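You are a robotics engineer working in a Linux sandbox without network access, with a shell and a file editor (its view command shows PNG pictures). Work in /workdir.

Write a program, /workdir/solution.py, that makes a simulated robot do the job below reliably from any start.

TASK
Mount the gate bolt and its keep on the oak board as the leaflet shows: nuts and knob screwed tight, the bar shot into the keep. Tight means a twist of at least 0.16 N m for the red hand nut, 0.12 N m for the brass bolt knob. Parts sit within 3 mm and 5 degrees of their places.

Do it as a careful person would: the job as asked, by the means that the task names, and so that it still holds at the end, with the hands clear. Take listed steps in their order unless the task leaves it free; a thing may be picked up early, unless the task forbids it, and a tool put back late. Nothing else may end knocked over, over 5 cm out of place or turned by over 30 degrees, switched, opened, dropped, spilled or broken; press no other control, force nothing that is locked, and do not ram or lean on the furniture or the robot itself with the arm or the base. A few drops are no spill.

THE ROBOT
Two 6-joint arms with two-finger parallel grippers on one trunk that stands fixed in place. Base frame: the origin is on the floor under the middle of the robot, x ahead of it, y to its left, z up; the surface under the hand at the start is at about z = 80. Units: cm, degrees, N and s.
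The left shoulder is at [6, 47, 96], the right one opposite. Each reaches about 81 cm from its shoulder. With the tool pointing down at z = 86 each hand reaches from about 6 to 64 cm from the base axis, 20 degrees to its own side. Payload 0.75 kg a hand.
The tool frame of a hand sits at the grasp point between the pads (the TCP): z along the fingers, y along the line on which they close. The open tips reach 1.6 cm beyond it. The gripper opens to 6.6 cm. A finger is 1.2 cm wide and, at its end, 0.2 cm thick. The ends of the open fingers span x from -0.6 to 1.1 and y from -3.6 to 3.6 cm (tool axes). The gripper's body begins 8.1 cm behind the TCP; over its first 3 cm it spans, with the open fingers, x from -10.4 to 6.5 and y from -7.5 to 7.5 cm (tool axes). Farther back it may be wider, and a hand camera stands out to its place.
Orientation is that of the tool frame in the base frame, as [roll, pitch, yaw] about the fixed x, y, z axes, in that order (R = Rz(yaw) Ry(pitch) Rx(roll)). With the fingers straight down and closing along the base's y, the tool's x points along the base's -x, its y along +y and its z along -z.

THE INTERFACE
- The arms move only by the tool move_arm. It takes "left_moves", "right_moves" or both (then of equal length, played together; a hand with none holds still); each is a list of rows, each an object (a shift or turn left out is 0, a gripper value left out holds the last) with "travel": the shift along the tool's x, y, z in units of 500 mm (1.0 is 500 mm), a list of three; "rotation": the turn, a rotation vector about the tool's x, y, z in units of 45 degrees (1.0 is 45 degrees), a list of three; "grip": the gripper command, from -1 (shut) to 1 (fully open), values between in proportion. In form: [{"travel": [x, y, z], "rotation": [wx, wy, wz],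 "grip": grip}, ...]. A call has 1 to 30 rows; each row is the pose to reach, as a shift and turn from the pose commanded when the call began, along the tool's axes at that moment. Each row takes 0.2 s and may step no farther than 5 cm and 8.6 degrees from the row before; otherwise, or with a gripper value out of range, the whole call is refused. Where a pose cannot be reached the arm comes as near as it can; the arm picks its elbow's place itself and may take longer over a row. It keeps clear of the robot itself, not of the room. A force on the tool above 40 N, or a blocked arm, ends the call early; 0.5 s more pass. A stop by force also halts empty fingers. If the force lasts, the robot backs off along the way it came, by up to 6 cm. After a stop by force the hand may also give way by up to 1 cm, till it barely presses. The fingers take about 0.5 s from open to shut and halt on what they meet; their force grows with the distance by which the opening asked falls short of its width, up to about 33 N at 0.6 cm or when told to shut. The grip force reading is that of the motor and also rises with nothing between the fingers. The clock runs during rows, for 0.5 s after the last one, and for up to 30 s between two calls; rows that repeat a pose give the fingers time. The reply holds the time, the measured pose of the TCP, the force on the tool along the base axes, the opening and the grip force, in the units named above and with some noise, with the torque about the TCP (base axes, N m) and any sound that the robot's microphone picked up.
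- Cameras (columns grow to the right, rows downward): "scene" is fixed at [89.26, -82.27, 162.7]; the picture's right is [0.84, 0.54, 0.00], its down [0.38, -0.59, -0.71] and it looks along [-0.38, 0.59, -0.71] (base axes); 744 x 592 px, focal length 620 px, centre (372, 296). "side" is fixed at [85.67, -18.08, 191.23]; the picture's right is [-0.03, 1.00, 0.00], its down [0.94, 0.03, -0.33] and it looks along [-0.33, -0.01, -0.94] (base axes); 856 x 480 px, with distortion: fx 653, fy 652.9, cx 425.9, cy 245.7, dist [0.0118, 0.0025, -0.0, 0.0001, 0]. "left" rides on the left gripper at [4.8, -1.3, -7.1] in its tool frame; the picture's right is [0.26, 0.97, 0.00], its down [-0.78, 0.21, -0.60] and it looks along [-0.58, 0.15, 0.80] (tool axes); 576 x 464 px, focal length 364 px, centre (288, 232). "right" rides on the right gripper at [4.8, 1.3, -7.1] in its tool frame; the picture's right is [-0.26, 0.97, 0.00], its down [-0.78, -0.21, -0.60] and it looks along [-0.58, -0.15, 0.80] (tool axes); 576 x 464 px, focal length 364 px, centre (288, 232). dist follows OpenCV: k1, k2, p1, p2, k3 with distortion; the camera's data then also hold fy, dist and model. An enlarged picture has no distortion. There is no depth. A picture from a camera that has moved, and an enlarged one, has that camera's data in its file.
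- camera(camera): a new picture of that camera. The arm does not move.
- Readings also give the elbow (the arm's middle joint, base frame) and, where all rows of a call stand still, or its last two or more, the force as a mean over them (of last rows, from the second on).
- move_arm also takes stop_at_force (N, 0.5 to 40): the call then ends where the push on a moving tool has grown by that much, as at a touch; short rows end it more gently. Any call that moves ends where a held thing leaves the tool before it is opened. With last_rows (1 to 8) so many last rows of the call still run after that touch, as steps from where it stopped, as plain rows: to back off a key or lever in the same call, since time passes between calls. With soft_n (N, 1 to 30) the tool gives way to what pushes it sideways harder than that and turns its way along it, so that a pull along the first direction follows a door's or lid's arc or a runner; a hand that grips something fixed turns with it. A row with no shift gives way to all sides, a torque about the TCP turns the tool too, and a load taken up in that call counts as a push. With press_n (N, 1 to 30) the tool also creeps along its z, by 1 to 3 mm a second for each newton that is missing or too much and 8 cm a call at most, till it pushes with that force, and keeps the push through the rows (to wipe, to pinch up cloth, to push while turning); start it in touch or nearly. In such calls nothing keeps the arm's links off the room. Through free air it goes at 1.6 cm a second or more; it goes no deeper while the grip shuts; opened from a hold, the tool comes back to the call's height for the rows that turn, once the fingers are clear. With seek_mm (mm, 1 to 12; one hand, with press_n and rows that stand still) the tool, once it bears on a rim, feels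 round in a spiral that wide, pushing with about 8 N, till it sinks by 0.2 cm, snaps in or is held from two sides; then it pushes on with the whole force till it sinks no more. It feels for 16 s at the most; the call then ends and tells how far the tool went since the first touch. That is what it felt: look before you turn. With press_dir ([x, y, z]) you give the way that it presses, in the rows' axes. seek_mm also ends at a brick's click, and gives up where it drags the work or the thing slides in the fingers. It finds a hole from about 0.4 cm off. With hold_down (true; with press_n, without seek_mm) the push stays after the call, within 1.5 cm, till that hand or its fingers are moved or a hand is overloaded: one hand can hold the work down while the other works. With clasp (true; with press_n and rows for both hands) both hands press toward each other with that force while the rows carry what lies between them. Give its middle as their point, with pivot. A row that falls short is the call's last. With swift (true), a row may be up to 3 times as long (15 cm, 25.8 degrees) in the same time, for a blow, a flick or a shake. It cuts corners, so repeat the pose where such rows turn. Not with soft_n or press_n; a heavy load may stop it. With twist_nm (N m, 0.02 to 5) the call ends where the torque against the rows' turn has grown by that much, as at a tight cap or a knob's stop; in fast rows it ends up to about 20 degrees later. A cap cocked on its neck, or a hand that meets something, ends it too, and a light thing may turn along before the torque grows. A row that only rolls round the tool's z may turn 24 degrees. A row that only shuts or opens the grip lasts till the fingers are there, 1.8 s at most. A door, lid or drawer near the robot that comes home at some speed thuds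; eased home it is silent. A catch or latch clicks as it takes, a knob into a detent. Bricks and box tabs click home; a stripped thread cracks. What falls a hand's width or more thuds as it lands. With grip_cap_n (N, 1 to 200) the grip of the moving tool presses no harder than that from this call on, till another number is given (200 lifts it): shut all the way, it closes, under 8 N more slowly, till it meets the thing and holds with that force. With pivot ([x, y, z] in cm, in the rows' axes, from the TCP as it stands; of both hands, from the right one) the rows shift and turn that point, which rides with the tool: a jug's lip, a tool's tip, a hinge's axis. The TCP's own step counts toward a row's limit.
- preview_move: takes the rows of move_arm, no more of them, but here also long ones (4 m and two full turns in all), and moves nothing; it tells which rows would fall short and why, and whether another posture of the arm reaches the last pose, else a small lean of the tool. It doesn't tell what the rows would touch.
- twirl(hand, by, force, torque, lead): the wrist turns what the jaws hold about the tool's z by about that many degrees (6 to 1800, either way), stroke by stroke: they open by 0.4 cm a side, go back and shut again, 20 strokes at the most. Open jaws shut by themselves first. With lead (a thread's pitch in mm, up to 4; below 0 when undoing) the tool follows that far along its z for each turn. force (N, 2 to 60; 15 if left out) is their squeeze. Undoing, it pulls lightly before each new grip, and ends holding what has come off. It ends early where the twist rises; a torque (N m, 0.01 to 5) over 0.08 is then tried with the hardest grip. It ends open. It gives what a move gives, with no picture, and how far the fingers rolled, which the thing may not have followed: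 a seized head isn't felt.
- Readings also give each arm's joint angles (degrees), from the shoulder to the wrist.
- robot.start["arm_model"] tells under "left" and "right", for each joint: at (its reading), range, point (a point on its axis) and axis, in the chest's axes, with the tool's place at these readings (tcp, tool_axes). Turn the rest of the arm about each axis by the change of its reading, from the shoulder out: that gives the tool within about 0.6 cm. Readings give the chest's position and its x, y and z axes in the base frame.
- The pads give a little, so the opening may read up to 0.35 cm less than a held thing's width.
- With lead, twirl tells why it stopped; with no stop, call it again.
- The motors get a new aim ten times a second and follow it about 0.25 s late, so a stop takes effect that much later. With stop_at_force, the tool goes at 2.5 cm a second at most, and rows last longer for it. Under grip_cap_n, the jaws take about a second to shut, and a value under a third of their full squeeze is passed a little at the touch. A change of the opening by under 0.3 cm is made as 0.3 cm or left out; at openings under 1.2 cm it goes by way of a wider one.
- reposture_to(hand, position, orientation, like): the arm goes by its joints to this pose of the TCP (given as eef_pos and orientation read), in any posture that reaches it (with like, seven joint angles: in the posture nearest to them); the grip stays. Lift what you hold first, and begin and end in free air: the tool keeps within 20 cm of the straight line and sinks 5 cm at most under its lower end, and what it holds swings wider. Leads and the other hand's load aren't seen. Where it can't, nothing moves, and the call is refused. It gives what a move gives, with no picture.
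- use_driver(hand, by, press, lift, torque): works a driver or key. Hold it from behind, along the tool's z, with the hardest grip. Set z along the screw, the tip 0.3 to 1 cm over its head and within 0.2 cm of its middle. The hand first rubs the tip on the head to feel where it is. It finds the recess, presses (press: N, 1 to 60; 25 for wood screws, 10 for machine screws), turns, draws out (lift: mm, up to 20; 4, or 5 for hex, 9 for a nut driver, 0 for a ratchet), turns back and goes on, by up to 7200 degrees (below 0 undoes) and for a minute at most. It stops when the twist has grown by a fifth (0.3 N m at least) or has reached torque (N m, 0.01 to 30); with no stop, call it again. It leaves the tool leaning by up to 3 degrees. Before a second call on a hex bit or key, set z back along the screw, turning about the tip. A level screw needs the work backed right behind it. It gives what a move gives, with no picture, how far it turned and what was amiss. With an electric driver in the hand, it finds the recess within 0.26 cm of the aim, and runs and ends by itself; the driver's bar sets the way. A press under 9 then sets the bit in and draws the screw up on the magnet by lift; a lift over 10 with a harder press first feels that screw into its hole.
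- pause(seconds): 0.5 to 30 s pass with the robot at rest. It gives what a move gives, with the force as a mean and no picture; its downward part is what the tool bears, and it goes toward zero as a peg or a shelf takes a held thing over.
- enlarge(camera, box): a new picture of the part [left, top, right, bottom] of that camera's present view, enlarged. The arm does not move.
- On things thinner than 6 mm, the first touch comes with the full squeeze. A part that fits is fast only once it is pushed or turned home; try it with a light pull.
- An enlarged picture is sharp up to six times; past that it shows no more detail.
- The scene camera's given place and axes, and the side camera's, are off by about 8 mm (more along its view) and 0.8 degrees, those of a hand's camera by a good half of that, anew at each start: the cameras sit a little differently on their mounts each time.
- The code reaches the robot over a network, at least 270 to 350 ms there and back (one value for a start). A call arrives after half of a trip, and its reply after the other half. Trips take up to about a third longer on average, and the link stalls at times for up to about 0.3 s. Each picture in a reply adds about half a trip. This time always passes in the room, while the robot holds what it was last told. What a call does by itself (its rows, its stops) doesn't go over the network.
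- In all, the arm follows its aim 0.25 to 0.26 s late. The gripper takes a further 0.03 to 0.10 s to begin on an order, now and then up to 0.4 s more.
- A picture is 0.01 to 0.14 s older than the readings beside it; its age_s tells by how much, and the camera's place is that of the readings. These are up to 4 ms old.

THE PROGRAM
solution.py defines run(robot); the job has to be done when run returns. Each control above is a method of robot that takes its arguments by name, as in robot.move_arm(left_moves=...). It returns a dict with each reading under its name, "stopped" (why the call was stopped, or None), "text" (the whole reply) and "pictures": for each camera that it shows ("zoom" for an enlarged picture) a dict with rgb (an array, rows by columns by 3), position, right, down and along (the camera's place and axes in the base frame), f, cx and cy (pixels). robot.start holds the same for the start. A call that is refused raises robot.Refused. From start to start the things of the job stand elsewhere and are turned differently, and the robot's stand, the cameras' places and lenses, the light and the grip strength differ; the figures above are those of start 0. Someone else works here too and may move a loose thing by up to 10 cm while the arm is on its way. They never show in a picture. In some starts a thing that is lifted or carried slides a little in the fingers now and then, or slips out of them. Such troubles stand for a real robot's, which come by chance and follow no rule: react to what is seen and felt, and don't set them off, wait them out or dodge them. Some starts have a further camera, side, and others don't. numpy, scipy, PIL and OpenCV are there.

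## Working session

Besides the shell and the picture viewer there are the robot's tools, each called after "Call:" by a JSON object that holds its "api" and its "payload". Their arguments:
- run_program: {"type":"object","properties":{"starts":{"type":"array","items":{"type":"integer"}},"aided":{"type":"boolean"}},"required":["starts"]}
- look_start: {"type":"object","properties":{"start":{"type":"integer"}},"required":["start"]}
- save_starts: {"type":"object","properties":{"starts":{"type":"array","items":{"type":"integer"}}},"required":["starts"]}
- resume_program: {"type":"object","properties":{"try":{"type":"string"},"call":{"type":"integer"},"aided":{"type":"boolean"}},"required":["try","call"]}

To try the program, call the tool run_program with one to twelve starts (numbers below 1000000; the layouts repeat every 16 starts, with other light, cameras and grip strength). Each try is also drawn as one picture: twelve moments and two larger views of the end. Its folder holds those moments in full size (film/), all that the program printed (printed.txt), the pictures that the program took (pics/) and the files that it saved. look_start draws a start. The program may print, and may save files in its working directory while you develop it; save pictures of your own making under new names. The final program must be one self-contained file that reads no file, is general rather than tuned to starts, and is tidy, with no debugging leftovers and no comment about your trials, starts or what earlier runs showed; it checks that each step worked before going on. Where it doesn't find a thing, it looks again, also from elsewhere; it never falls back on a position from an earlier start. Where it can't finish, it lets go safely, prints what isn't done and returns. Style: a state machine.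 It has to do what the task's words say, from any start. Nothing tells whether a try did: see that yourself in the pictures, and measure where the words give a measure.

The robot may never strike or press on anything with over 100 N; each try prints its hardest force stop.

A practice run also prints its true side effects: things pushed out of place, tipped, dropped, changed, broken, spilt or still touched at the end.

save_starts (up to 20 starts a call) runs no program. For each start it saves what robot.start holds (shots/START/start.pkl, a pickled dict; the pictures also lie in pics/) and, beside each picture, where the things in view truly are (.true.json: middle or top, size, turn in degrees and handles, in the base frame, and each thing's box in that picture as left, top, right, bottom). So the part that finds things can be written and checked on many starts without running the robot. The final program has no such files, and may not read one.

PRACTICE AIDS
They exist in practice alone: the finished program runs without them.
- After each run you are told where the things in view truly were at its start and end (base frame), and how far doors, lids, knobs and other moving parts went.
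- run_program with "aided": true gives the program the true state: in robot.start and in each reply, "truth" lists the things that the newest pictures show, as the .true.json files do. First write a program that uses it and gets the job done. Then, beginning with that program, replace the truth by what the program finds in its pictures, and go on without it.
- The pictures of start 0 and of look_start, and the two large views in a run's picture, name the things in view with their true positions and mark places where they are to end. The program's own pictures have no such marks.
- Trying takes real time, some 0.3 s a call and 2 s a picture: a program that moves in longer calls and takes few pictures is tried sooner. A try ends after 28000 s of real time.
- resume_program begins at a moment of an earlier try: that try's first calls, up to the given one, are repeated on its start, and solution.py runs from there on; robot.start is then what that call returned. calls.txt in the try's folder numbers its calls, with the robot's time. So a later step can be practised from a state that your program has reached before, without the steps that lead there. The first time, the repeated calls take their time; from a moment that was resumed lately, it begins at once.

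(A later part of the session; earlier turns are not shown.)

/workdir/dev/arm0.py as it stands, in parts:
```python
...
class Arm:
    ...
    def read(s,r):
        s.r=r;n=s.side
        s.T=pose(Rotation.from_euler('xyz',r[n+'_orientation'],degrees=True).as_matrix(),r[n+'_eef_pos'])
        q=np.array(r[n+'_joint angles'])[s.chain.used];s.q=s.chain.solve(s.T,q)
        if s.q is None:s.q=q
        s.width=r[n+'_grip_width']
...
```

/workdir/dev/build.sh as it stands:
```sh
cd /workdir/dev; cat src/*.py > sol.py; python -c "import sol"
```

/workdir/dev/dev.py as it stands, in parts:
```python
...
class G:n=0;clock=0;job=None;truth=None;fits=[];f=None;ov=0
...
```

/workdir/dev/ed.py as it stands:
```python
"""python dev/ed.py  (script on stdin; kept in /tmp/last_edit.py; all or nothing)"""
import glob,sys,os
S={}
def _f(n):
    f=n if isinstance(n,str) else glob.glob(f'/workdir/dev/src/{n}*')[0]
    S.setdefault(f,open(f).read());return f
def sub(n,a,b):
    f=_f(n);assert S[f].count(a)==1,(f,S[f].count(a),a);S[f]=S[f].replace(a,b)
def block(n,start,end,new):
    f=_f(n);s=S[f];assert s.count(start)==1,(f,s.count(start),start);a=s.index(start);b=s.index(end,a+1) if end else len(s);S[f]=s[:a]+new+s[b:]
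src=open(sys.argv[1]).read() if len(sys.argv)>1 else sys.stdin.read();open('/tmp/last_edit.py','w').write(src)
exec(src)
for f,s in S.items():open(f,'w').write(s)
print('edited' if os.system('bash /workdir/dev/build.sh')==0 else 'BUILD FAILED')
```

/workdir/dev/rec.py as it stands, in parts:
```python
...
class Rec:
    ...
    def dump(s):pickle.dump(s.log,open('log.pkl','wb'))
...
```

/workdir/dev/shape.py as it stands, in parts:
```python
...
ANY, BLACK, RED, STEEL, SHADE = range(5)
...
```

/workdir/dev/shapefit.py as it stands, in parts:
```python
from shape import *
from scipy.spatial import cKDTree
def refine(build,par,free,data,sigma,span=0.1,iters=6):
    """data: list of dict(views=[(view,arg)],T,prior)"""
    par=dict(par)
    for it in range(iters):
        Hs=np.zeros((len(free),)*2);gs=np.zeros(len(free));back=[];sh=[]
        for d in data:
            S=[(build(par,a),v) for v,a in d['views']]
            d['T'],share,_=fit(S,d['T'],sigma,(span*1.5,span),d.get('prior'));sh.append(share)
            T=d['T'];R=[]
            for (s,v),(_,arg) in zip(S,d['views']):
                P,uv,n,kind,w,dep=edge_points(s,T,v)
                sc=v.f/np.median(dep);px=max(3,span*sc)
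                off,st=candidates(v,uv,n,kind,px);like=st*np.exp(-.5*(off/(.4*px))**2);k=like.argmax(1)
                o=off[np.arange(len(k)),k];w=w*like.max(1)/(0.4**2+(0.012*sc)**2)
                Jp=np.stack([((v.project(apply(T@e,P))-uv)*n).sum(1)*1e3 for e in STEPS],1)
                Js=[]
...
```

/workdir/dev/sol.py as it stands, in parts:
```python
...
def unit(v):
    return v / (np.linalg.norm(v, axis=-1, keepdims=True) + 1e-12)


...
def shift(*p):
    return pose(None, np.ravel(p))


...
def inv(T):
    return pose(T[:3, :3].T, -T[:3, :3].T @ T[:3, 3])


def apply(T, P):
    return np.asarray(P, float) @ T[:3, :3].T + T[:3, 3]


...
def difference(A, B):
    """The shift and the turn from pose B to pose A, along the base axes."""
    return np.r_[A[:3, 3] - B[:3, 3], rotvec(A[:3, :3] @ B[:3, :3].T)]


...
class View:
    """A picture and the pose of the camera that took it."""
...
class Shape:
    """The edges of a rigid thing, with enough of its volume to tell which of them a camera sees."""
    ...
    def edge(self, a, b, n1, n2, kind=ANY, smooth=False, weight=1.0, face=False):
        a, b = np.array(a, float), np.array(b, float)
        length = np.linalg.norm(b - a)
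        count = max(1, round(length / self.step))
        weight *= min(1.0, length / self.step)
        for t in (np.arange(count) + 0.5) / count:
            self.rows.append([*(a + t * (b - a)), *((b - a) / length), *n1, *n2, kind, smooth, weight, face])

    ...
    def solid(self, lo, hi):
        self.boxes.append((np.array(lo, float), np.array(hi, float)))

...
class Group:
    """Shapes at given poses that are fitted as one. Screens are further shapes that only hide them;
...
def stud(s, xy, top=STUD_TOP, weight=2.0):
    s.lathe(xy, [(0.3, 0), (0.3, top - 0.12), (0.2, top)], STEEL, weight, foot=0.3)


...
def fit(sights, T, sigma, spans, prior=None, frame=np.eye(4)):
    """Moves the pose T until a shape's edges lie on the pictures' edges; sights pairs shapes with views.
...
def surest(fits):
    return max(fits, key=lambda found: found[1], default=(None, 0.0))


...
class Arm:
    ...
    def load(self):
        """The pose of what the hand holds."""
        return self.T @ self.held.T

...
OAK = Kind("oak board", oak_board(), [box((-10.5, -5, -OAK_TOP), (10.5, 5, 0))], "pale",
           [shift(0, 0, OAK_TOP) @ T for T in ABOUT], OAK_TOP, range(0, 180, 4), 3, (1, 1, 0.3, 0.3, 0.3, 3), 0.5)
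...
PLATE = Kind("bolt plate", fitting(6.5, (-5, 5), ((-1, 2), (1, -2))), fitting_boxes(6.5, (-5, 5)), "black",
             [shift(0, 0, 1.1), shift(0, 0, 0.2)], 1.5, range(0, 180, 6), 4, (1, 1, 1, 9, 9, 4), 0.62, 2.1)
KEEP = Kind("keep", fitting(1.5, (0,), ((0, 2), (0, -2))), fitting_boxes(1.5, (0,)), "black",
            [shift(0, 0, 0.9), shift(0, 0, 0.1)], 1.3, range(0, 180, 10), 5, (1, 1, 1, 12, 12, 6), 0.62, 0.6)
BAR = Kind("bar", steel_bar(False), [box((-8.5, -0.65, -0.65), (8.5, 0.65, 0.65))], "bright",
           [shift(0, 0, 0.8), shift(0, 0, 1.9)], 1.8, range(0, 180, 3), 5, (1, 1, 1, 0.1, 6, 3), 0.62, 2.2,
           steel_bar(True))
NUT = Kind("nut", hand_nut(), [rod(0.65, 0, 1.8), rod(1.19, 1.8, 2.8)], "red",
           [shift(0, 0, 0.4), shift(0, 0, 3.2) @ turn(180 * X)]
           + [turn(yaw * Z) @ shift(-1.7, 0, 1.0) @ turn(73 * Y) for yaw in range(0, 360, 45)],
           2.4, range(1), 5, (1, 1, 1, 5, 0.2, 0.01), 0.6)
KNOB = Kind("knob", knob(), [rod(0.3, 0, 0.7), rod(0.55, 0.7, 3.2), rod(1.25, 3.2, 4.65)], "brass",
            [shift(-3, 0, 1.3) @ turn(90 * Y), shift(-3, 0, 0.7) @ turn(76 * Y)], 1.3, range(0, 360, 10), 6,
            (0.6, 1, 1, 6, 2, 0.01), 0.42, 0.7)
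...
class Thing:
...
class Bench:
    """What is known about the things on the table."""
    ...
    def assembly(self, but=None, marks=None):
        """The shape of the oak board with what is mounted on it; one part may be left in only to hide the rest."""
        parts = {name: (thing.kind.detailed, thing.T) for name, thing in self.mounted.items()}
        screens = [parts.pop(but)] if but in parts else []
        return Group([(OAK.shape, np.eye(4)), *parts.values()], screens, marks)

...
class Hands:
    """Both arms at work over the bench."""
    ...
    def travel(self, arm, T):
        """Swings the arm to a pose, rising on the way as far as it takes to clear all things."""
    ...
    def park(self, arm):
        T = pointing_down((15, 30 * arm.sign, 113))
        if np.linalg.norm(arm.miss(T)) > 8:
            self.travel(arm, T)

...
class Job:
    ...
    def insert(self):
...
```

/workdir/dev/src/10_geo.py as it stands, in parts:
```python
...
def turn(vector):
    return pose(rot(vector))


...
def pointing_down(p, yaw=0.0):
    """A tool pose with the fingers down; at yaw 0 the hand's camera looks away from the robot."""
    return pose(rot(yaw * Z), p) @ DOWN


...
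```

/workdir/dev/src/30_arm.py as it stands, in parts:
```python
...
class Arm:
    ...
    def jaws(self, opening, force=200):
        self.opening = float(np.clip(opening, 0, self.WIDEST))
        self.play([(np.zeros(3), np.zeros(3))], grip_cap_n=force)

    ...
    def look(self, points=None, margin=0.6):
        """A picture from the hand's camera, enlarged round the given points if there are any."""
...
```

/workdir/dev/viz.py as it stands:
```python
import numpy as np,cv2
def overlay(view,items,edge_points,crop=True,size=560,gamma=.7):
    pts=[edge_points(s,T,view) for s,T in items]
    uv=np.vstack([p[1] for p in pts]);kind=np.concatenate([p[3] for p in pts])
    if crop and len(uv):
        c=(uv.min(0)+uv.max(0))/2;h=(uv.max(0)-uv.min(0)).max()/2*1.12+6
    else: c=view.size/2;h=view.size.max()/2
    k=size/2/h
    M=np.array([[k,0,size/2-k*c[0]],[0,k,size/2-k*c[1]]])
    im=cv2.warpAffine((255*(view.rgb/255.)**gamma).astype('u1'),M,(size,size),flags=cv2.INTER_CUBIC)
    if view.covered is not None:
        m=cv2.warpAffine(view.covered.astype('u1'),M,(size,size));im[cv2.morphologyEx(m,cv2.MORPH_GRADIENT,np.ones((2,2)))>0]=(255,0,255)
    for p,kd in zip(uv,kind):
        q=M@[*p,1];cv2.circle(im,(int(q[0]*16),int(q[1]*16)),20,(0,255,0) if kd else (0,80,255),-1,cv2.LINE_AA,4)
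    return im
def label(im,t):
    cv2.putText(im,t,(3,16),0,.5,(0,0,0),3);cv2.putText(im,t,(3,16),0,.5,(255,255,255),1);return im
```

View /tmp/a.png

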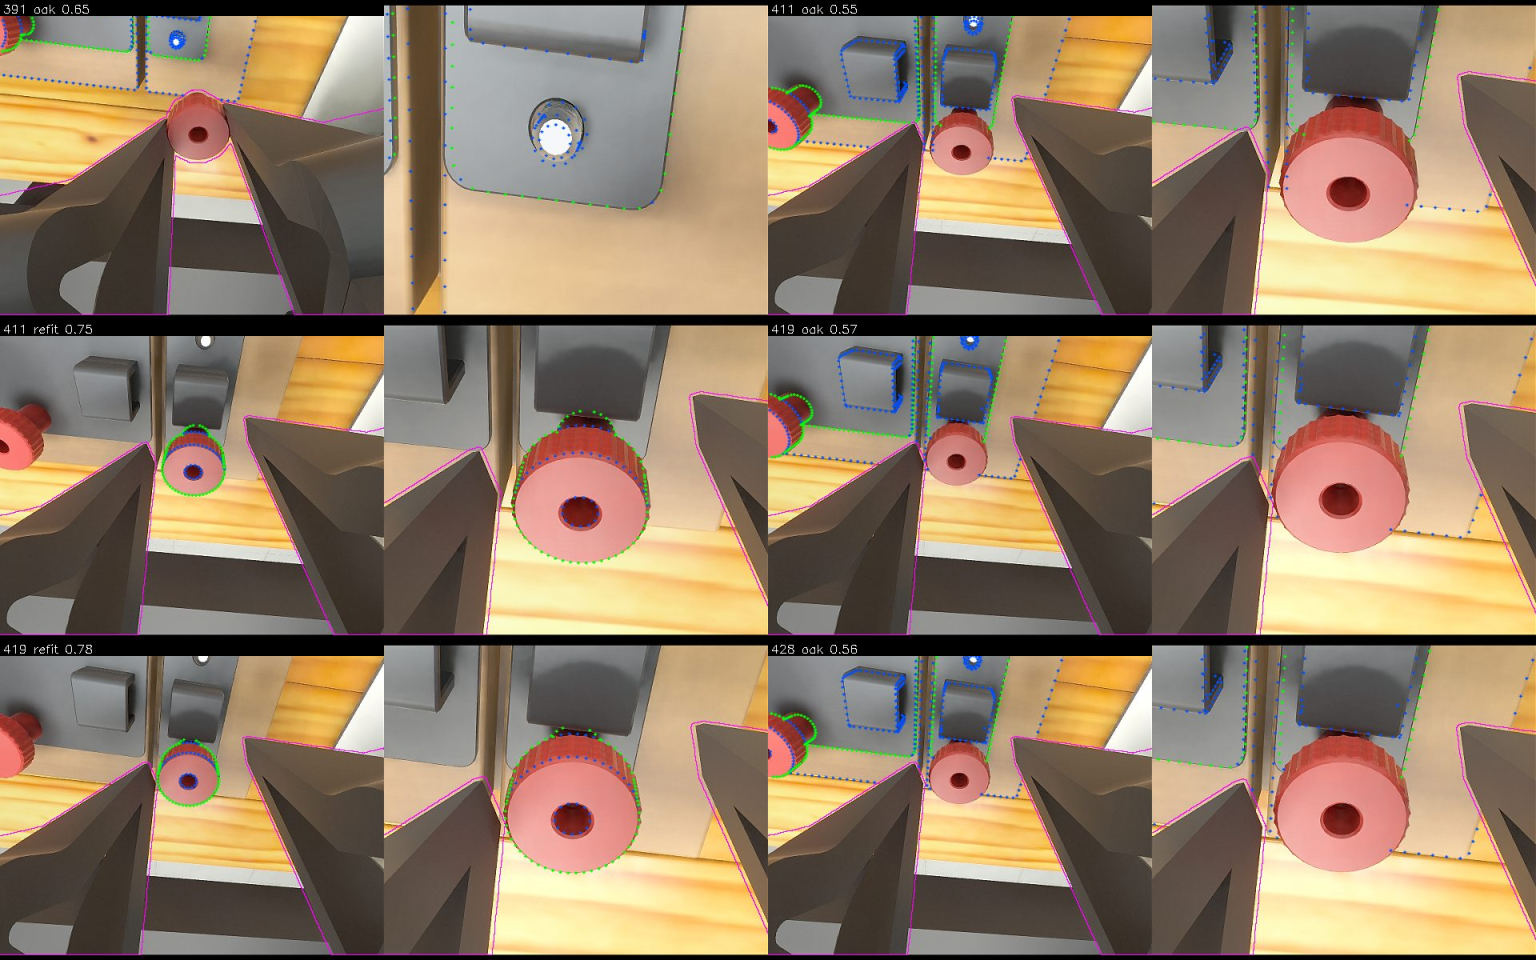

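```bash
cd /workdir; cat > dev/dump.py <<'E'
import sys,pickle,glob;sys.path.insert(0,'/workdir/dev')
from sol import *
from viz import overlay,label
np.set_printoptions(precision=2,suppress=True,linewidth=200)
KINDS={k.name:k for k in (PLATE,KEEP,NUT,BAR,KNOB)}
def undump(f):
    d=pickle.load(open(f,'rb'));V=[]
    for jpg,T,f_,c,cov in d['views']:
        rgb=cv2.imdecode(jpg,1);v=View(dict(rgb=rgb,right=T[:3,0],down=T[:3,1],along=T[:3,2],position=T[:3,3],f=f_,cx=c[0]+.5,cy=c[1]+.5))
        v.covered=np.unpackbits(cov)[:rgb.shape[0]*rgb.shape[1]].reshape(rgb.shape[:2])>0;V.append(v)
    B=Bench();B.oak=Thing(OAK,d['T']);B.mounted={n:Thing(KINDS[k],T) for n,(k,T) in d['mounted'].items()}
    return d,B,V
E
cat > /tmp/m.py <<'E'
import sys;sys.path.insert(0,'/workdir/dev')
from dump import *
for f in sys.argv[1:]:
    d,B,V=undump(f);print(f,d['state'],B.oak.T[:3,3])
    A=B.assembly(d['but']);names=['oak']+[n for n in B.mounted if n!=d['but']]
    m=apply(B.oak.T,np.mean(d['points'],0));ray=unit(m-V[0].T[:3,3])
    for dz in (0,.15,.3,.45,.6):
        T0=shift(ray*dz/ray[2])@B.oak.T;o=[];ref=None
        for i,(s,T) in enumerate(A.members):
            g=Group([(s,np.eye(4))],[(a,inv(T)@b) for j,(a,b) in enumerate(A.members+A.screens) if j!=i])
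            F,sh=fit([(g,v) for v in V],T0@T,(.3,.3,.001,.001,.001,1 if i<3 else .01),(.3,.2,.14,.1))
            if not sh:continue
            ref=F if ref is None else ref
            e=difference(inv(ref)@F,T);o.append(f'{names[i]} {sh:.2f} {e[[0,1,5]]}')
        print(' ',dz,' | '.join(o))
E
python /tmp/m.py runs/028_start32/dump/{391,411,480}.pkl; python - <<'E'
import json,glob
d=json.load(open(sorted(glob.glob('shots/0/pics/*scene.true.json'))[0]))
print([t for t in (d if isinstance(d,list) else d.get('things',d)) if 'oak' in t['name']], d.keys() if isinstance(d,dict) else '')
E
```

```text
runs/028_start32/dump/391.pkl SEAT [ 40.39 -14.66  82.95]
  0 oak 0.70 [0. 0. 0.] | bolt plate 0.93 [ 0.04 -0.03 -0.39] | keep 0.70 [-0.   -0.06 -0.3 ] | nut 2 0.46 [-0.09 -0.16 -0.09]
  0.15 oak 0.72 [0. 0. 0.] | bolt plate 0.94 [ 0.06 -0.03 -0.43] | keep 0.71 [-0.03 -0.07 -0.26] | nut 2 0.52 [-0.   -0.17 -0.07]
  0.3 oak 0.67 [0. 0. 0.] | bolt plate 0.93 [ 0.09 -0.05 -0.47] | keep 0.77 [-0.05 -0.07 -0.3 ] | nut 2 0.54 [ 0.09 -0.19  0.06]
  0.45 oak 0.57 [0. 0. 0.] | bolt plate 0.90 [ 0.15 -0.06 -0.65] | keep 0.82 [-0.03 -0.11 -0.34] | nut 2 0.56 [ 0.2  -0.21 -0.07]
  0.6 oak 0.56 [0. 0. 0.] | bolt plate 0.89 [ 0.16 -0.09 -0.47] | keep 0.81 [-0.05 -0.13 -0.22] | nut 2 0.55 [ 0.27 -0.24 -0.08]
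runs/028_start32/dump/411.pkl SCREW [ 40.21 -14.87  83.04]
  0 oak 0.64 [0. 0. 0.] | bolt plate 0.78 [ 0.03 -0.05 -0.29] | keep 0.50 [-0.03 -0.11 -0.37] | nut 2 0.54 [-0.03 -0.19 -0.4 ]
  0.15 oak 0.67 [0. 0. 0.] | bolt plate 0.78 [ 0.07 -0.07 -0.35] | keep 0.60 [-0.05 -0.15 -0.93] | nut 2 0.53 [ 0.07 -0.21 -0.49]
  0.3 oak 0.65 [0. 0. 0.] | bolt plate 0.81 [ 0.22 -0.08 -0.37] | keep 0.75 [ 0.04 -0.17 -0.38] | nut 2 0.50 [ 0.29 -0.24 -0.48]
  0.45 oak 0.63 [0. 0. 0.] | bolt plate 0.79 [ 0.24 -0.14 -0.36] | keep 0.76 [ 0.03 -0.22 -0.19] | nut 2 0.50 [ 0.39 -0.29 -0.37]
  0.6 oak 0.48 [0. 0. 0.] | bolt plate 0.72 [ 0.25  0.27 -2.44] | keep 0.62 [ 0.   -0.14 -2.16] | nut 2 0.48 [ 0.4   0.07 -2.34]
runs/028_start32/dump/480.pkl TIGHTEN [ 40.19 -14.92  83.03]
  0 oak 0.59 [0. 0. 0.] | bolt plate 0.79 [ 0.02 -0.03 -0.22] | keep 0.52 [-0.08 -0.04 -1.63] | nut 2 0.51 [-0.06 -0.18  0.23]
  0.15 oak 0.62 [0. 0. 0.] | bolt plate 0.78 [ 0.06 -0.06 -0.51] | keep 0.64 [-0.07 -0.13 -1.4 ] | nut 2 0.53 [ 0.04 -0.2  -0.13]
  0.3 oak 0.59 [0. 0. 0.] | bolt plate 0.81 [ 0.14 -0.06 -0.08] | keep 0.74 [-0.03 -0.07 -0.34] | nut 2 0.53 [ 0.2  -0.2   0.22]
  0.45 oak 0.53 [0. 0. 0.] | bolt plate 0.79 [ 0.2   0.02 -0.94] | keep 0.78 [-0.01 -0.14 -0.84] | nut 2 0.52 [ 0.29 -0.14 -0.5 ]
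  0.6 oak 0.46 [0. 0. 0.] | bolt plate 0.75 [ 0.18 -0.03 -0.75] | keep 0.63 [-0.06 -0.17 -0.34] | nut 2 0.50 [ 0.36 -0.17 -0.21]
[{'name': 'oak sample board', 'centre': [40.0, -15.0, 82.4], 'size': [21.0, 10.0, 4.8], 'yaw': -90.0, 'tilt': 0, 'foot_top_z': [80.0, 84.8], 'box': [283, 234, 390, 331]}] dict_keys(['time_s', 'things'])
```

```bash
cd /workdir; ls runs/025_start33/pics | sed 's/^[0-9]*//' | sort | uniq -c; ls runs/025_start33/film | head -20; ls start0/pics pics | head -30; python - <<'E'
import cv2
a=cv2.imread('start0/pics/000_side.png');print(a.shape)
E
```

```text
     40 _left.json
     40 _left.png
     77 _right.json
     77 _right.png
      1 _scene.json
      1 _scene.png
      1 _side.json
      1 _side.png
     98 _zoom.json
     98 _zoom.png
00_0s.png
01_38s.png
02_76s.png
03_173s.png
04_251s.png
05_349s.png
06_497s.png
07_688s.png
08_903s.png
09_1117s.png
10_1310s.png
11_1508s.png
pics:

start0/pics:
000_left.json
000_left.png
000_right.json
000_right.png
000_scene.json
000_scene.png
000_side.json
000_side.png
(480, 856, 3)
```

View /workdir/start0/pics/000_side.png

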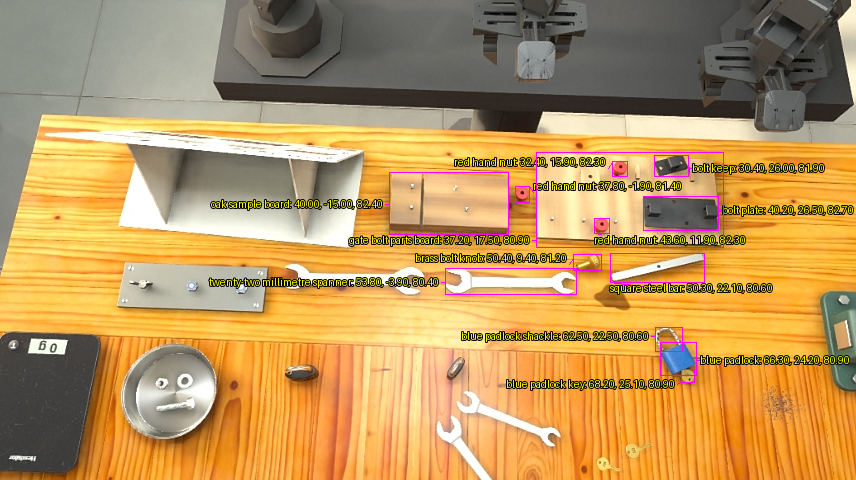

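```bash
cd /workdir; cat > solution.py <<'E'
import sys;sys.path.insert(0,'/workdir/dev')
from dev import *
def run(robot):
    G.f=open('trace.txt','w')
    B=Bench();H=Hands(robot,B);a=H.arms[0]
    o=[t for t in robot.start['truth'] if 'oak' in t['name']][0]
    B.oak=Thing(OAK,shift(*o['centre'][:2],83.5)@turn(-90*Z));H.park(H.arms[1]);out=[]
    c=np.array(o['centre'])
    for dx,dy,z,yaw in ((-2,0,96,0),(-3,4,93,0),(-3,-5,93,10),(0,-2,97,90),(0,3,95,-90),(3,0,96,170),(2,-5,93,150),(-2,-1,99,45),(-2,0,99,-45)):
        try:H.travel(a,pointing_down((c[0]+dx,c[1]+dy,z),yaw))
        except Setback:continue
        a.jaws(6.6)
        V=[a.look()]+[a.look(apply(B.oak.T,P),1.5) for P in ([[-4,-3,0],[0,3,0]],[[4,-3,0],[8,3,0]])]
        out.append([(cv2.imencode('.png',x.rgb)[1],x.T,x.f,x.c,np.packbits(x.covered)) for x in V])
    pickle.dump((B.oak.T,out),open('board.pkl','wb'))
E
```

```text
(no output)
```

Call:
{"api": "run_program", "payload": {"starts": [32,38], "aided": true}}

```text
start 32: the program ran to its end; ended at 66 s after 48 calls; force stops 0; side effects: none; picture: runs/029_start32/film.png
truly, at the start (base frame, cm): bolt plate middle [40.2, 26.5, 82.7], turned -90.0 degrees; bolt keep middle [30.4, 26.0, 81.9], turned 18.0 degrees; square steel bar middle [50.3, 22.1, 80.6], turned -74.0 degrees; red hand nut middle [32.4, 15.9, 82.3], turned 136.0 degrees; red hand nut middle [37.8, -1.9, 81.4], turned -179.0 degrees; red hand nut middle [43.6, 11.9, 82.3], turned 64.0 degrees; brass bolt knob middle [50.4, 9.4, 81.2], turned 22.0 degrees; oak sample board middle [40.0, -15.0, 82.4], turned -90.0 degrees; gate bolt parts board middle [37.2, 17.5, 80.9], turned -90.0 degrees; twenty-two millimetre spanner middle [53.8,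 -3.9, 80.4], turned -88.0 degrees; blue padlock shackle middle [62.5, 22.5, 80.6], slid to 0.95 (shut 0.0, open 0.9); blue padlock middle [66.3, 24.2, 80.9], turned -65.0 degrees; small padlock shackle middle [69.6, -13.2, 85.2], slid to 0.8 (shut 0.0, open 0.8); twenty-four millimetre spanner middle [54.6, -31.5, 80.5], turned 91.0 degrees; blue padlock key middle [68.2, 25.1, 80.9], turned -65.0 degrees; small padlock middle [69.6, -13.2, 81.6], turned 145.0 degrees
truly, at the end (base frame, cm): bolt plate middle [40.2, 26.5, 82.7], turned -90.0 degrees; bolt keep middle [30.4, 26.0, 81.9], turned 18.0 degrees; square steel bar middle [50.3, 22.1, 80.6], turned -74.0 degrees; red hand nut middle [32.4, 15.9, 82.3], turned 136.0 degrees; red hand nut middle [37.8, -1.9, 81.4], turned -179.0 degrees; red hand nut middle [43.6, 11.9, 82.3], turned 64.0 degrees; brass bolt knob middle [50.4, 9.4, 81.2], turned 22.0 degrees; oak sample board middle [40.0, -15.0, 82.4], turned -90.0 degrees; twenty-two millimetre spanner middle [53.8, -3.9, 80.4], turned -88.0 degrees; twenty-four millimetre spanner middle [54.6, -31.5, 80.5], turned 91.0 degrees; small padlock shackle middle [69.6, -13.2, 85.2], slid to 0.8 (shut 0.0, open 0.8); small padlock middle [69.6, -13.2, 81.6], turned 145.0 degrees; gate bolt parts board middle [37.2, 17.5, 80.9], turned -90.0 degrees; gate bolt leaflet middle [37.7, -52.7, 93.3], turned -93.0 degrees; big padlock shackle middle [71.2, -38.4, 86.2], slid to 1.05 (shut 0.0, open 1.1); seventeen millimetre spanner middle [77.1, -4.3, 80.3], turned -109.0 degrees
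truly, parts that move: blue padlock shackle slides from 0 (shut) to 9 (open) mm: 9.5 at the start, 9.5 to 9.5 on the way, 9.5 at the end; small padlock shackle slides from 0 (shut) to 8 (open) mm: 8 at the start, 8 to 8 on the way, 8 at the end; big padlock shackle slides from 0 (shut) to 11 (open) mm: 10.5 at the start, 10.5 to 10.5 on the way, 10.5 at the end

start 38: the program ran to its end; ended at 67 s after 48 calls; force stops 0; side effects: none; picture: runs/029_start38/film.png
truly, at the start (base frame, cm): bolt plate middle [46.0, 28.7, 82.4], turned 21.0 degrees; bolt keep middle [34.0, 2.9, 81.9], turned -33.0 degrees; square steel bar middle [35.8, 20.8, 82.3], turned -87.0 degrees; red hand nut middle [40.5, 9.9, 82.3], turned 57.0 degrees; red hand nut middle [59.2, 15.1, 81.4], turned 137.0 degrees; red hand nut middle [53.4, -1.0, 81.4], turned 12.0 degrees; brass bolt knob middle [55.1, 8.6, 81.2], turned 84.0 degrees; gate bolt parts board middle [41.1, 14.1, 80.9], turned -87.0 degrees; oak sample board middle [45.0, -15.0, 82.4], turned -90.0 degrees; blue padlock shackle middle [67.5, 22.5, 80.6], slid to 0.95 (shut 0.0, open 0.9); blue padlock middle [71.3, 24.2, 80.9], turned -65.0 degrees; blue padlock key middle [73.2, 25.1, 80.9], turned -65.0 degrees; twenty-two millimetre spanner middle [58.8, -3.9, 80.4], turned -88.0 degrees
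truly, at the end (base frame, cm): bolt plate middle [46.0, 28.7, 82.4], turned 21.0 degrees; bolt keep middle [34.0, 2.9, 81.9], turned -33.0 degrees; square steel bar middle [35.8, 20.8, 82.3], turned -87.0 degrees; red hand nut middle [40.5, 9.9, 82.3], turned 57.0 degrees; red hand nut middle [59.2, 15.1, 81.4], turned 137.0 degrees; red hand nut middle [53.4, -1.0, 81.4], turned 12.0 degrees; brass bolt knob middle [55.1, 8.6, 81.2], turned 84.0 degrees; oak sample board middle [45.0, -15.0, 82.4], turned -90.0 degrees; twenty-two millimetre spanner middle [58.8, -3.9, 80.4], turned -88.0 degrees; twenty-four millimetre spanner middle [59.6, -31.5, 80.5], turned 91.0 degrees; gate bolt parts board middle [41.1, 14.1, 80.9], turned -87.0 degrees; small padlock shackle middle [74.6, -13.2, 85.2], slid to 0.8 (shut 0.0, open 0.8); small padlock middle [74.6, -13.2, 81.6], turned 145.0 degrees; gate bolt leaflet middle [43.7, -56.3, 93.3], turned -87.0 degrees; big padlock shackle middle [76.2, -38.4, 86.2], slid to 1.05 (shut 0.0, open 1.1); large lock nut middle [62.0, -50.5, 81.3], turned -90.0 degrees
truly, parts that move: blue padlock shackle slides from 0 (shut) to 9 (open) mm: 9.5 at the start, 9.5 to 9.5 on the way, 9.5 at the end; small padlock shackle slides from 0 (shut) to 8 (open) mm: 8 at the start, 8 to 8 on the way, 8 at the end; big padlock shackle slides from 0 (shut) to 11 (open) mm: 10.5 at the start, 10.5 to 10.5 on the way, 10.5 at the end
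```

```bash
cd /workdir; cat > /tmp/b.py <<'E'
import sys;sys.path.insert(0,'/workdir/dev')
from dump import *
def load(run):
    T,out=pickle.load(open(f'/workdir/runs/{run}/board.pkl','rb'));R=[]
    for vs in out:
        V=[]
        for png,A,f_,c,cov in vs:
            rgb=cv2.imdecode(png,1);v=View(dict(rgb=rgb,right=A[:3,0],down=A[:3,1],along=A[:3,2],position=A[:3,3],f=f_,cx=c[0]+.5,cy=c[1]+.5))
            v.covered=np.unpackbits(cov)[:rgb.shape[0]*rgb.shape[1]].reshape(rgb.shape[:2])>0;V.append(v)
        best=surest(fit([(OAK.shape,V[0])],T@shift(x,y,0),(2,2,2,2,2,4),(1.5,1,.7,.5,.35,.25)) for x in(-1,0,1) for y in(-1,0,1))
        F,sh=fit([(OAK.shape,v) for v in V],best[0],(1,1,1,2,2,2),(.3,.2,.14,.1))
        R.append([V,F,sh])
    return R
if __name__=='__main__':
    R=load('029_start32')+load('029_start38');pickle.dump([(r[1],r[2]) for r in R],open('/tmp/bposes.pkl','wb'));print(np.round([r[2] for r in R],2))
    t=[overlay(R[i][0][k],[(OAK.shape,R[i][1])],edge_points,crop=False,size=500) for i,k in((0,0),(0,2),(2,2),(3,0),(3,2),(4,2))]
    cv2.imwrite('/tmp/a.png',np.vstack([np.hstack(t[:3])[45:455],np.hstack(t[3:])[45:455]])[...,::-1])
E
python /tmp/b.py
```

```text
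[0.62 0.66 0.72 0.71 0.69 0.55 0.55 0.64 0.67 0.53 0.56 0.55 0.53 0.57 0.53 0.52 0.54 0.59]
```

View /tmp/a.png

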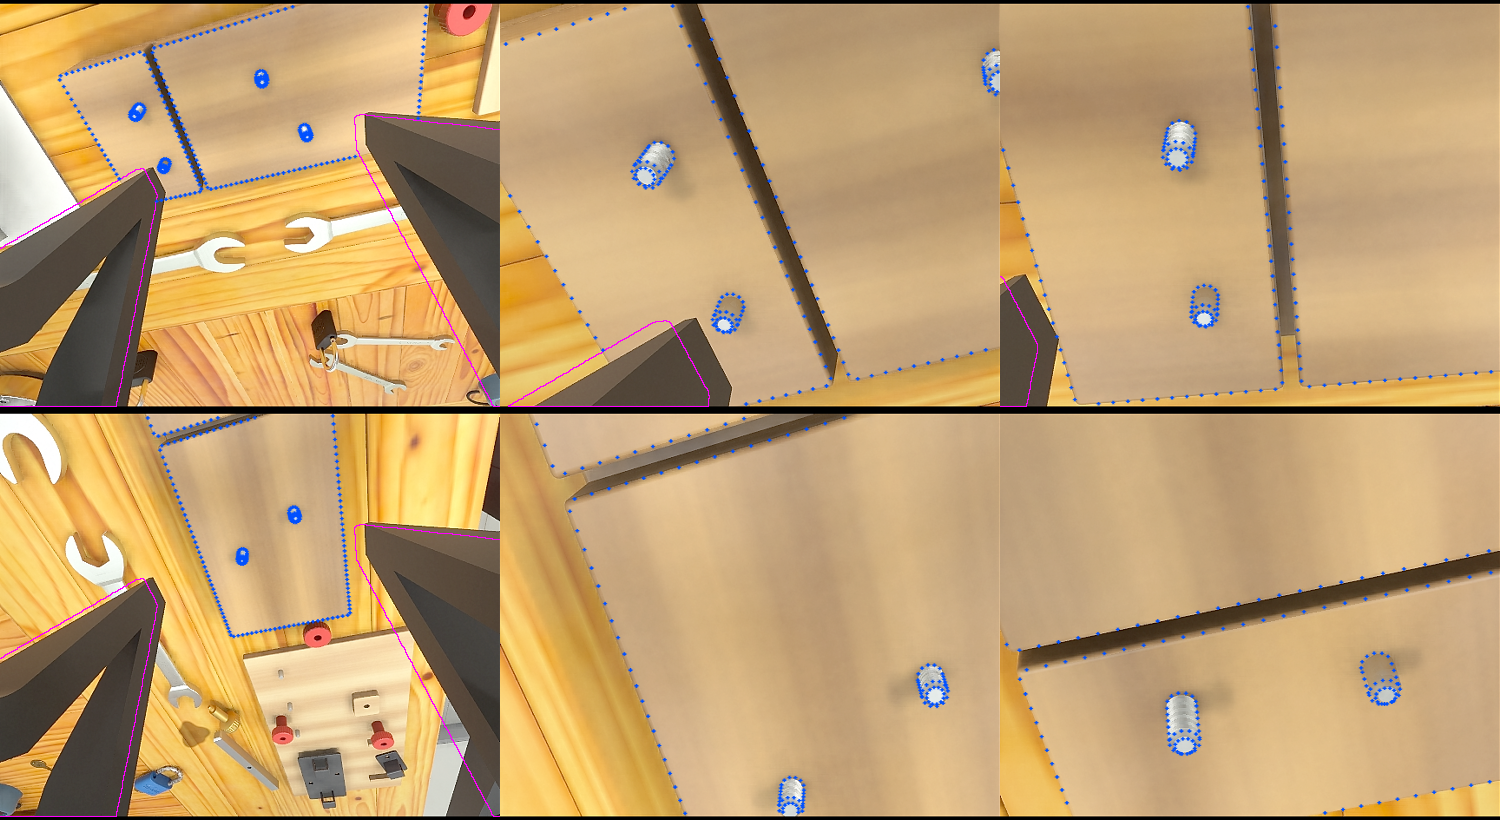

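```bash
cd /workdir; cat > /tmp/r.py <<'E'
import sys;sys.path.insert(0,'/workdir/dev');sys.path.insert(0,'/tmp')
from b import *
src=open('/workdir/dev/shapefit.py').read().replace('from shape import *','').replace('STEPS','NUDGES').replace("d['T'],share,_=","d['T'],share=")
exec(src)
import functools
def build(p,arg):return b_(tuple(sorted(p.items())))
@functools.lru_cache(40)
def b_(it):
    p=dict(it);s=Shape(.4);z=p['ez']
    for a,b,n in ((p['x0'],p['g0'],37),(p['g1'],p['x1'],13)):
        s.step=(b-a)/n
        for y,sg in ((p['y0'],-1),(p['y1'],1)):s.edge((a,y,z),(b,y,z),(0,0,1),(0,sg,0))
    s.step=.4
    for x,side in ((p['x0'],-1),(p['x1'],1),(p['g0'],1),(p['g1'],-1)):s.edge((x,-5,z),(x,5,z),(0,0,1),(side,0,0),ANY)
    for i in range(4):stud(s,(p[f'sx{i}'],p[f'sy{i}']),p['top'] if i<3 else p['top4'])
    return s
par=dict(x0=-10.5,x1=10.5,y0=-5,y1=5,g0=4.55,g1=5.05,ez=0,top=1.3,top4=1.0,sx0=-3.15,sy0=2,sx1=-1.15,sy1=-2,sx2=6.7,sy2=-2,sx3=6.7,sy3=2)
for run in ('029_start32','029_start38'):
    R=load(run);data=[dict(views=[(v,0) for v in V],T=T) for V,T,_ in R]
    refine(build,par,[k for k in par if k not in('x0','x1','sy0')],data,(1,1,1,2,2,2),.1,6)
E
time python /tmp/r.py
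```

```text
2 [0.67 0.75 0.68 0.75 0.72 0.57 0.57 0.64 0.7 ] {'y0': -5.025, 'y1': 4.962, 'g0': 4.653, 'g1': 5.086, 'ez': -0.092, 'top': 1.122, 'top4': 0.806, 'sx0': -3.038, 'sx1': -1.015, 'sy1': -2.021, 'sx2': 6.741, 'sy2': -2.011, 'sx3': 6.757, 'sy3': 1.998}
5 [0.69 0.75 0.7  0.75 0.73 0.59 0.58 0.66 0.72] {'y0': -5.022, 'y1': 4.957, 'g0': 4.669, 'g1': 5.09, 'ez': -0.103, 'top': 1.107, 'top4': 0.789, 'sx0': -3.006, 'sx1': -0.982, 'sy1': -2.017, 'sx2': 6.746, 'sy2': -2.01, 'sx3': 6.761, 'sy3': 2.003}
2 [0.63 0.69 0.61 0.61 0.63 0.58 0.63 0.59 0.65] {'y0': -5.01, 'y1': 4.946, 'g0': 4.638, 'g1': 5.064, 'ez': -0.068, 'top': 1.145, 'top4': 0.827, 'sx0': -3.052, 'sx1': -1.035, 'sy1': -2.017, 'sx2': 6.712, 'sy2': -2.014, 'sx3': 6.727, 'sy3': 1.995}
5 [0.64 0.69 0.62 0.61 0.64 0.58 0.65 0.59 0.67] {'y0': -5.002, 'y1': 4.946, 'g0': 4.646, 'g1': 5.047, 'ez': -0.086, 'top': 1.141, 'top4': 0.827, 'sx0': -3.033, 'sx1': -1.019, 'sy1': -2.01, 'sx2': 6.707, 'sy2': -2.009, 'sx3': 6.71, 'sy3': 2.001}
real	0m26.114s
user	0m26.109s
sys	0m0.196s
```

```bash
cd /workdir; python dev/ed.py <<'E'
sub(20,'3.5, 1.3, -2.15, 6.7','3.6, 1.2, -2.0, 6.7')
block(20,'    for a, b in ((-10.5, 4.55)','    for xy in STUDS','''    for a, b in ((-10.5, 4.66), (5.06, 10.5)):
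        s.solid([a, -5, -OAK_TOP], [b, 5, 0])
        for y in (-4.98, 4.98):
            s.edge((a, y, -0.03), (b, y, -0.03), Z, np.sign(y) * Y)
        for x, side in ((a, -1), (b, 1)):
            s.edge((x, -5, -0.03), (x, 5, -0.03), Z, side * X)
''')
sub(20,'stud(s, (KEEP_X, 2), 1.0)','stud(s, (KEEP_X, 2), 0.9)')
sub(60,'-0.15, 0.95, -17.4, -9.6,','0.0, 0.95, -17.25, -9.45,')
sub(60,'SHEET), 1.0, 0.7, 0.28)','SHEET), 0.9, 0.7, 0.28)')
sub(70,'entry - 0.6 * depth','entry - 0.4 * depth')
E
cat > /tmp/m2.py <<'E'
import sys;sys.path.insert(0,'/workdir/dev')
from dump import *
for f in sys.argv[1:]:
    d,B,V=undump(f)
    for s in STEPS:
        if s.name in B.mounted and s.kind is not BAR and s.name!=d['but']:B.mounted[s.name].T=s.place
    S=[(B.assembly(d['but']),v) for v in V];frame=shift(np.mean(d['points'],0));o=[]
    for sg in((1,1,.01,.06,.06,3),(1,1,.3,.6,.6,3)):
        T,sh=fit(S,d['T0'],sg,CLOSE_SPANS,None,frame);o.append(f'{sh:.2f} {T[:3,3]} {T[:2,2]*57}')
    print(f[-16:],d['T0'][2,3].round(2),*o)
E
python /tmp/m2.py runs/028_start32/dump/*; ls runs/00[1-6]*/ | head -40; ls /tmp/*.png | head -30
```

```text
edited
t32/dump/391.pkl 83.46 0.66 [ 40.49 -14.64  83.51] [-2.1  -1.01] 0.72 [ 40.51 -14.64  83.61] [-1.77 -0.77]
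t32/dump/411.pkl 82.96 0.49 [ 40.17 -14.76  83.01] [-0.1   0.68] 0.72 [ 40.39 -14.8   83.42] [-1.06 -0.22]
t32/dump/419.pkl 83.04 0.52 [ 40.21 -14.78  83.1 ] [-0.02  0.05] 0.72 [ 40.38 -14.8   83.45] [-0.53 -0.33]
t32/dump/480.pkl 83.03 0.50 [ 40.21 -14.82  83.07] [-0.01  0.01] 0.70 [ 40.4  -14.83  83.46] [-0.32 -0.62]
t32/dump/554.pkl 83.26 0.48 [ 40.16 -15.04  83.3 ] [-1.56 -0.04] 0.70 [ 40.29 -15.02  83.62] [-1.06 -0.26]
runs/002_start1/:
calls.txt
film
film.png
pics
printed.txt
solution.py

runs/003_start2/:
calls.txt
film
film.png
log.pkl
pics
printed.txt
solution.py

runs/004_start0/:
calls.txt
film
film.png
log.pkl
pics
printed.txt
solution.py
steps.pkl

runs/005_start0/:
calls.txt
film
film.png
log.pkl
pics
printed.txt
solution.py

runs/005_start4/:
calls.txt
film
film.png
/tmp/a.png
/tmp/b.png
/tmp/m.png
/tmp/m0.png
/tmp/m1.png
/tmp/m2.png
/tmp/m3.png
/tmp/side.png
```

```bash
cd /workdir; ls runs | head -5; ls runs/001*/pics runs/002*/pics | grep -v json | tr '\n' ' '; cat runs/001*/solution.py | head -30
```

```text
002_start1
003_start2
004_start0
005_start0
005_start4
runs/002_start1/pics: 000_left.png 000_right.png 000_scene.png 000_side.png 001_zoom.png 002_zoom.png 005_right.png ls: cannot access 'runs/001*/pics': No such file or directory
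cat: 'runs/001*/solution.py': No such file or directory
```

```bash
cd /workdir; python - <<'E'
import cv2,numpy as np
t=[cv2.imread(f'runs/002_start1/pics/{n}.png') for n in('001_zoom','002_zoom')];print([x.shape for x in t])
h=max(x.shape[0] for x in t);cv2.imwrite('/tmp/a.png',np.hstack([np.pad(x,((0,h-x.shape[0]),(0,0),(0,0))) for x in t]))
E
```

```text
[(592, 744, 3), (592, 744, 3)]
```

View /tmp/a.png

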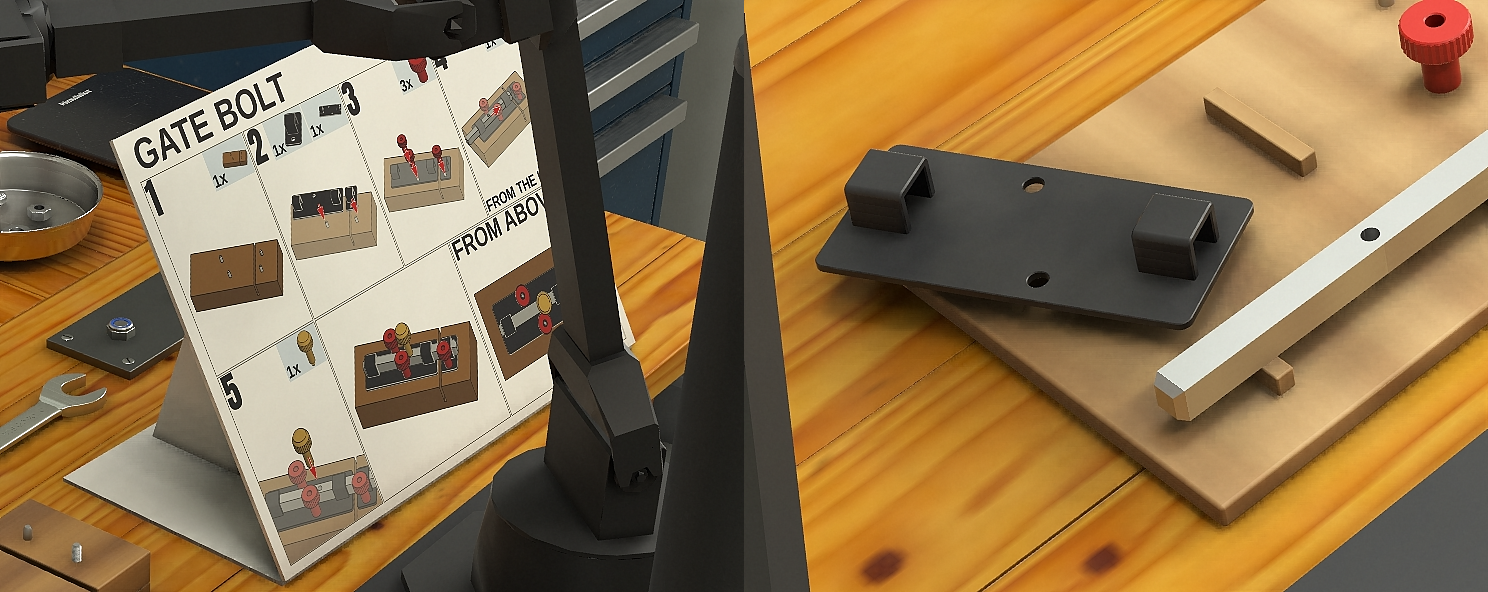

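```bash
cd /workdir; ls runs/003_start2/pics runs/004_start0/pics | grep -v json | tr '\n' ' '; python - <<'E'
import cv2,numpy as np,glob
fs=sorted(glob.glob('runs/003_start2/pics/*.png'))[4:28]
t=[cv2.putText(cv2.resize(cv2.imread(f),(200,160)),f.split('/')[-1][:9],(2,12),0,.45,(0,0,255),1) for f in fs]
while len(t)%6:t.append(t[0]*0)
cv2.imwrite('/tmp/a.png',np.vstack([np.hstack(t[i:i+6]) for i in range(0,len(t),6)]))
E
```

```text
runs/003_start2/pics: 000_left.png 000_right.png 000_scene.png 000_side.png 004_right.png 006_right.png 007_zoom.png 011_right.png 013_right.png 016_right.png 018_right.png 021_right.png 023_right.png 026_right.png 028_right.png 031_right.png 032_zoom.png  runs/004_start0/pics: 000_left.png 000_right.png 000_scene.png 000_side.png 003_zoom.png 005_zoom.png 007_zoom.png 012_right.png 016_right.png 019_right.png 023_right.png 026_right.png 030_right.png 033_right.png 037_right.png 040_right.png 044_right.png 047_right.png 051_right.png 054_right.png 058_right.png 061_right.png 065_right.png 068_right.png 072_right.png 075_right.png 079_right.png 082_right.png 086_right.png 089_right.png 093_right.png 096_right.png 100_right.png 103_right.png 107_right.png 110_right.png 114_right.png 117_right.png 121_right.png 124_right.png 128_right.png 131_right.png 135_right.png 138_right.png 141_right.png 145_right.png 148_right.png 152_right.png 155_right.png 159_right.png 161_right.png 163_right.png 166_right.png 168_right.png 170_right.png 173_right.png 175_right.png 177_right.png 179_right.png 181_right.png 184_right.png 186_right.png 188_right.png 190_right.png 192_right.png 194_right.png 197_right.png 200_right.png 203_right.png 205_right.png 207_right.png 209_right.png 212_right.png 215_right.png 217_right.png 219_right.png 222_right.png 224_right.png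 225_zoom.png 226_zoom.png 
```

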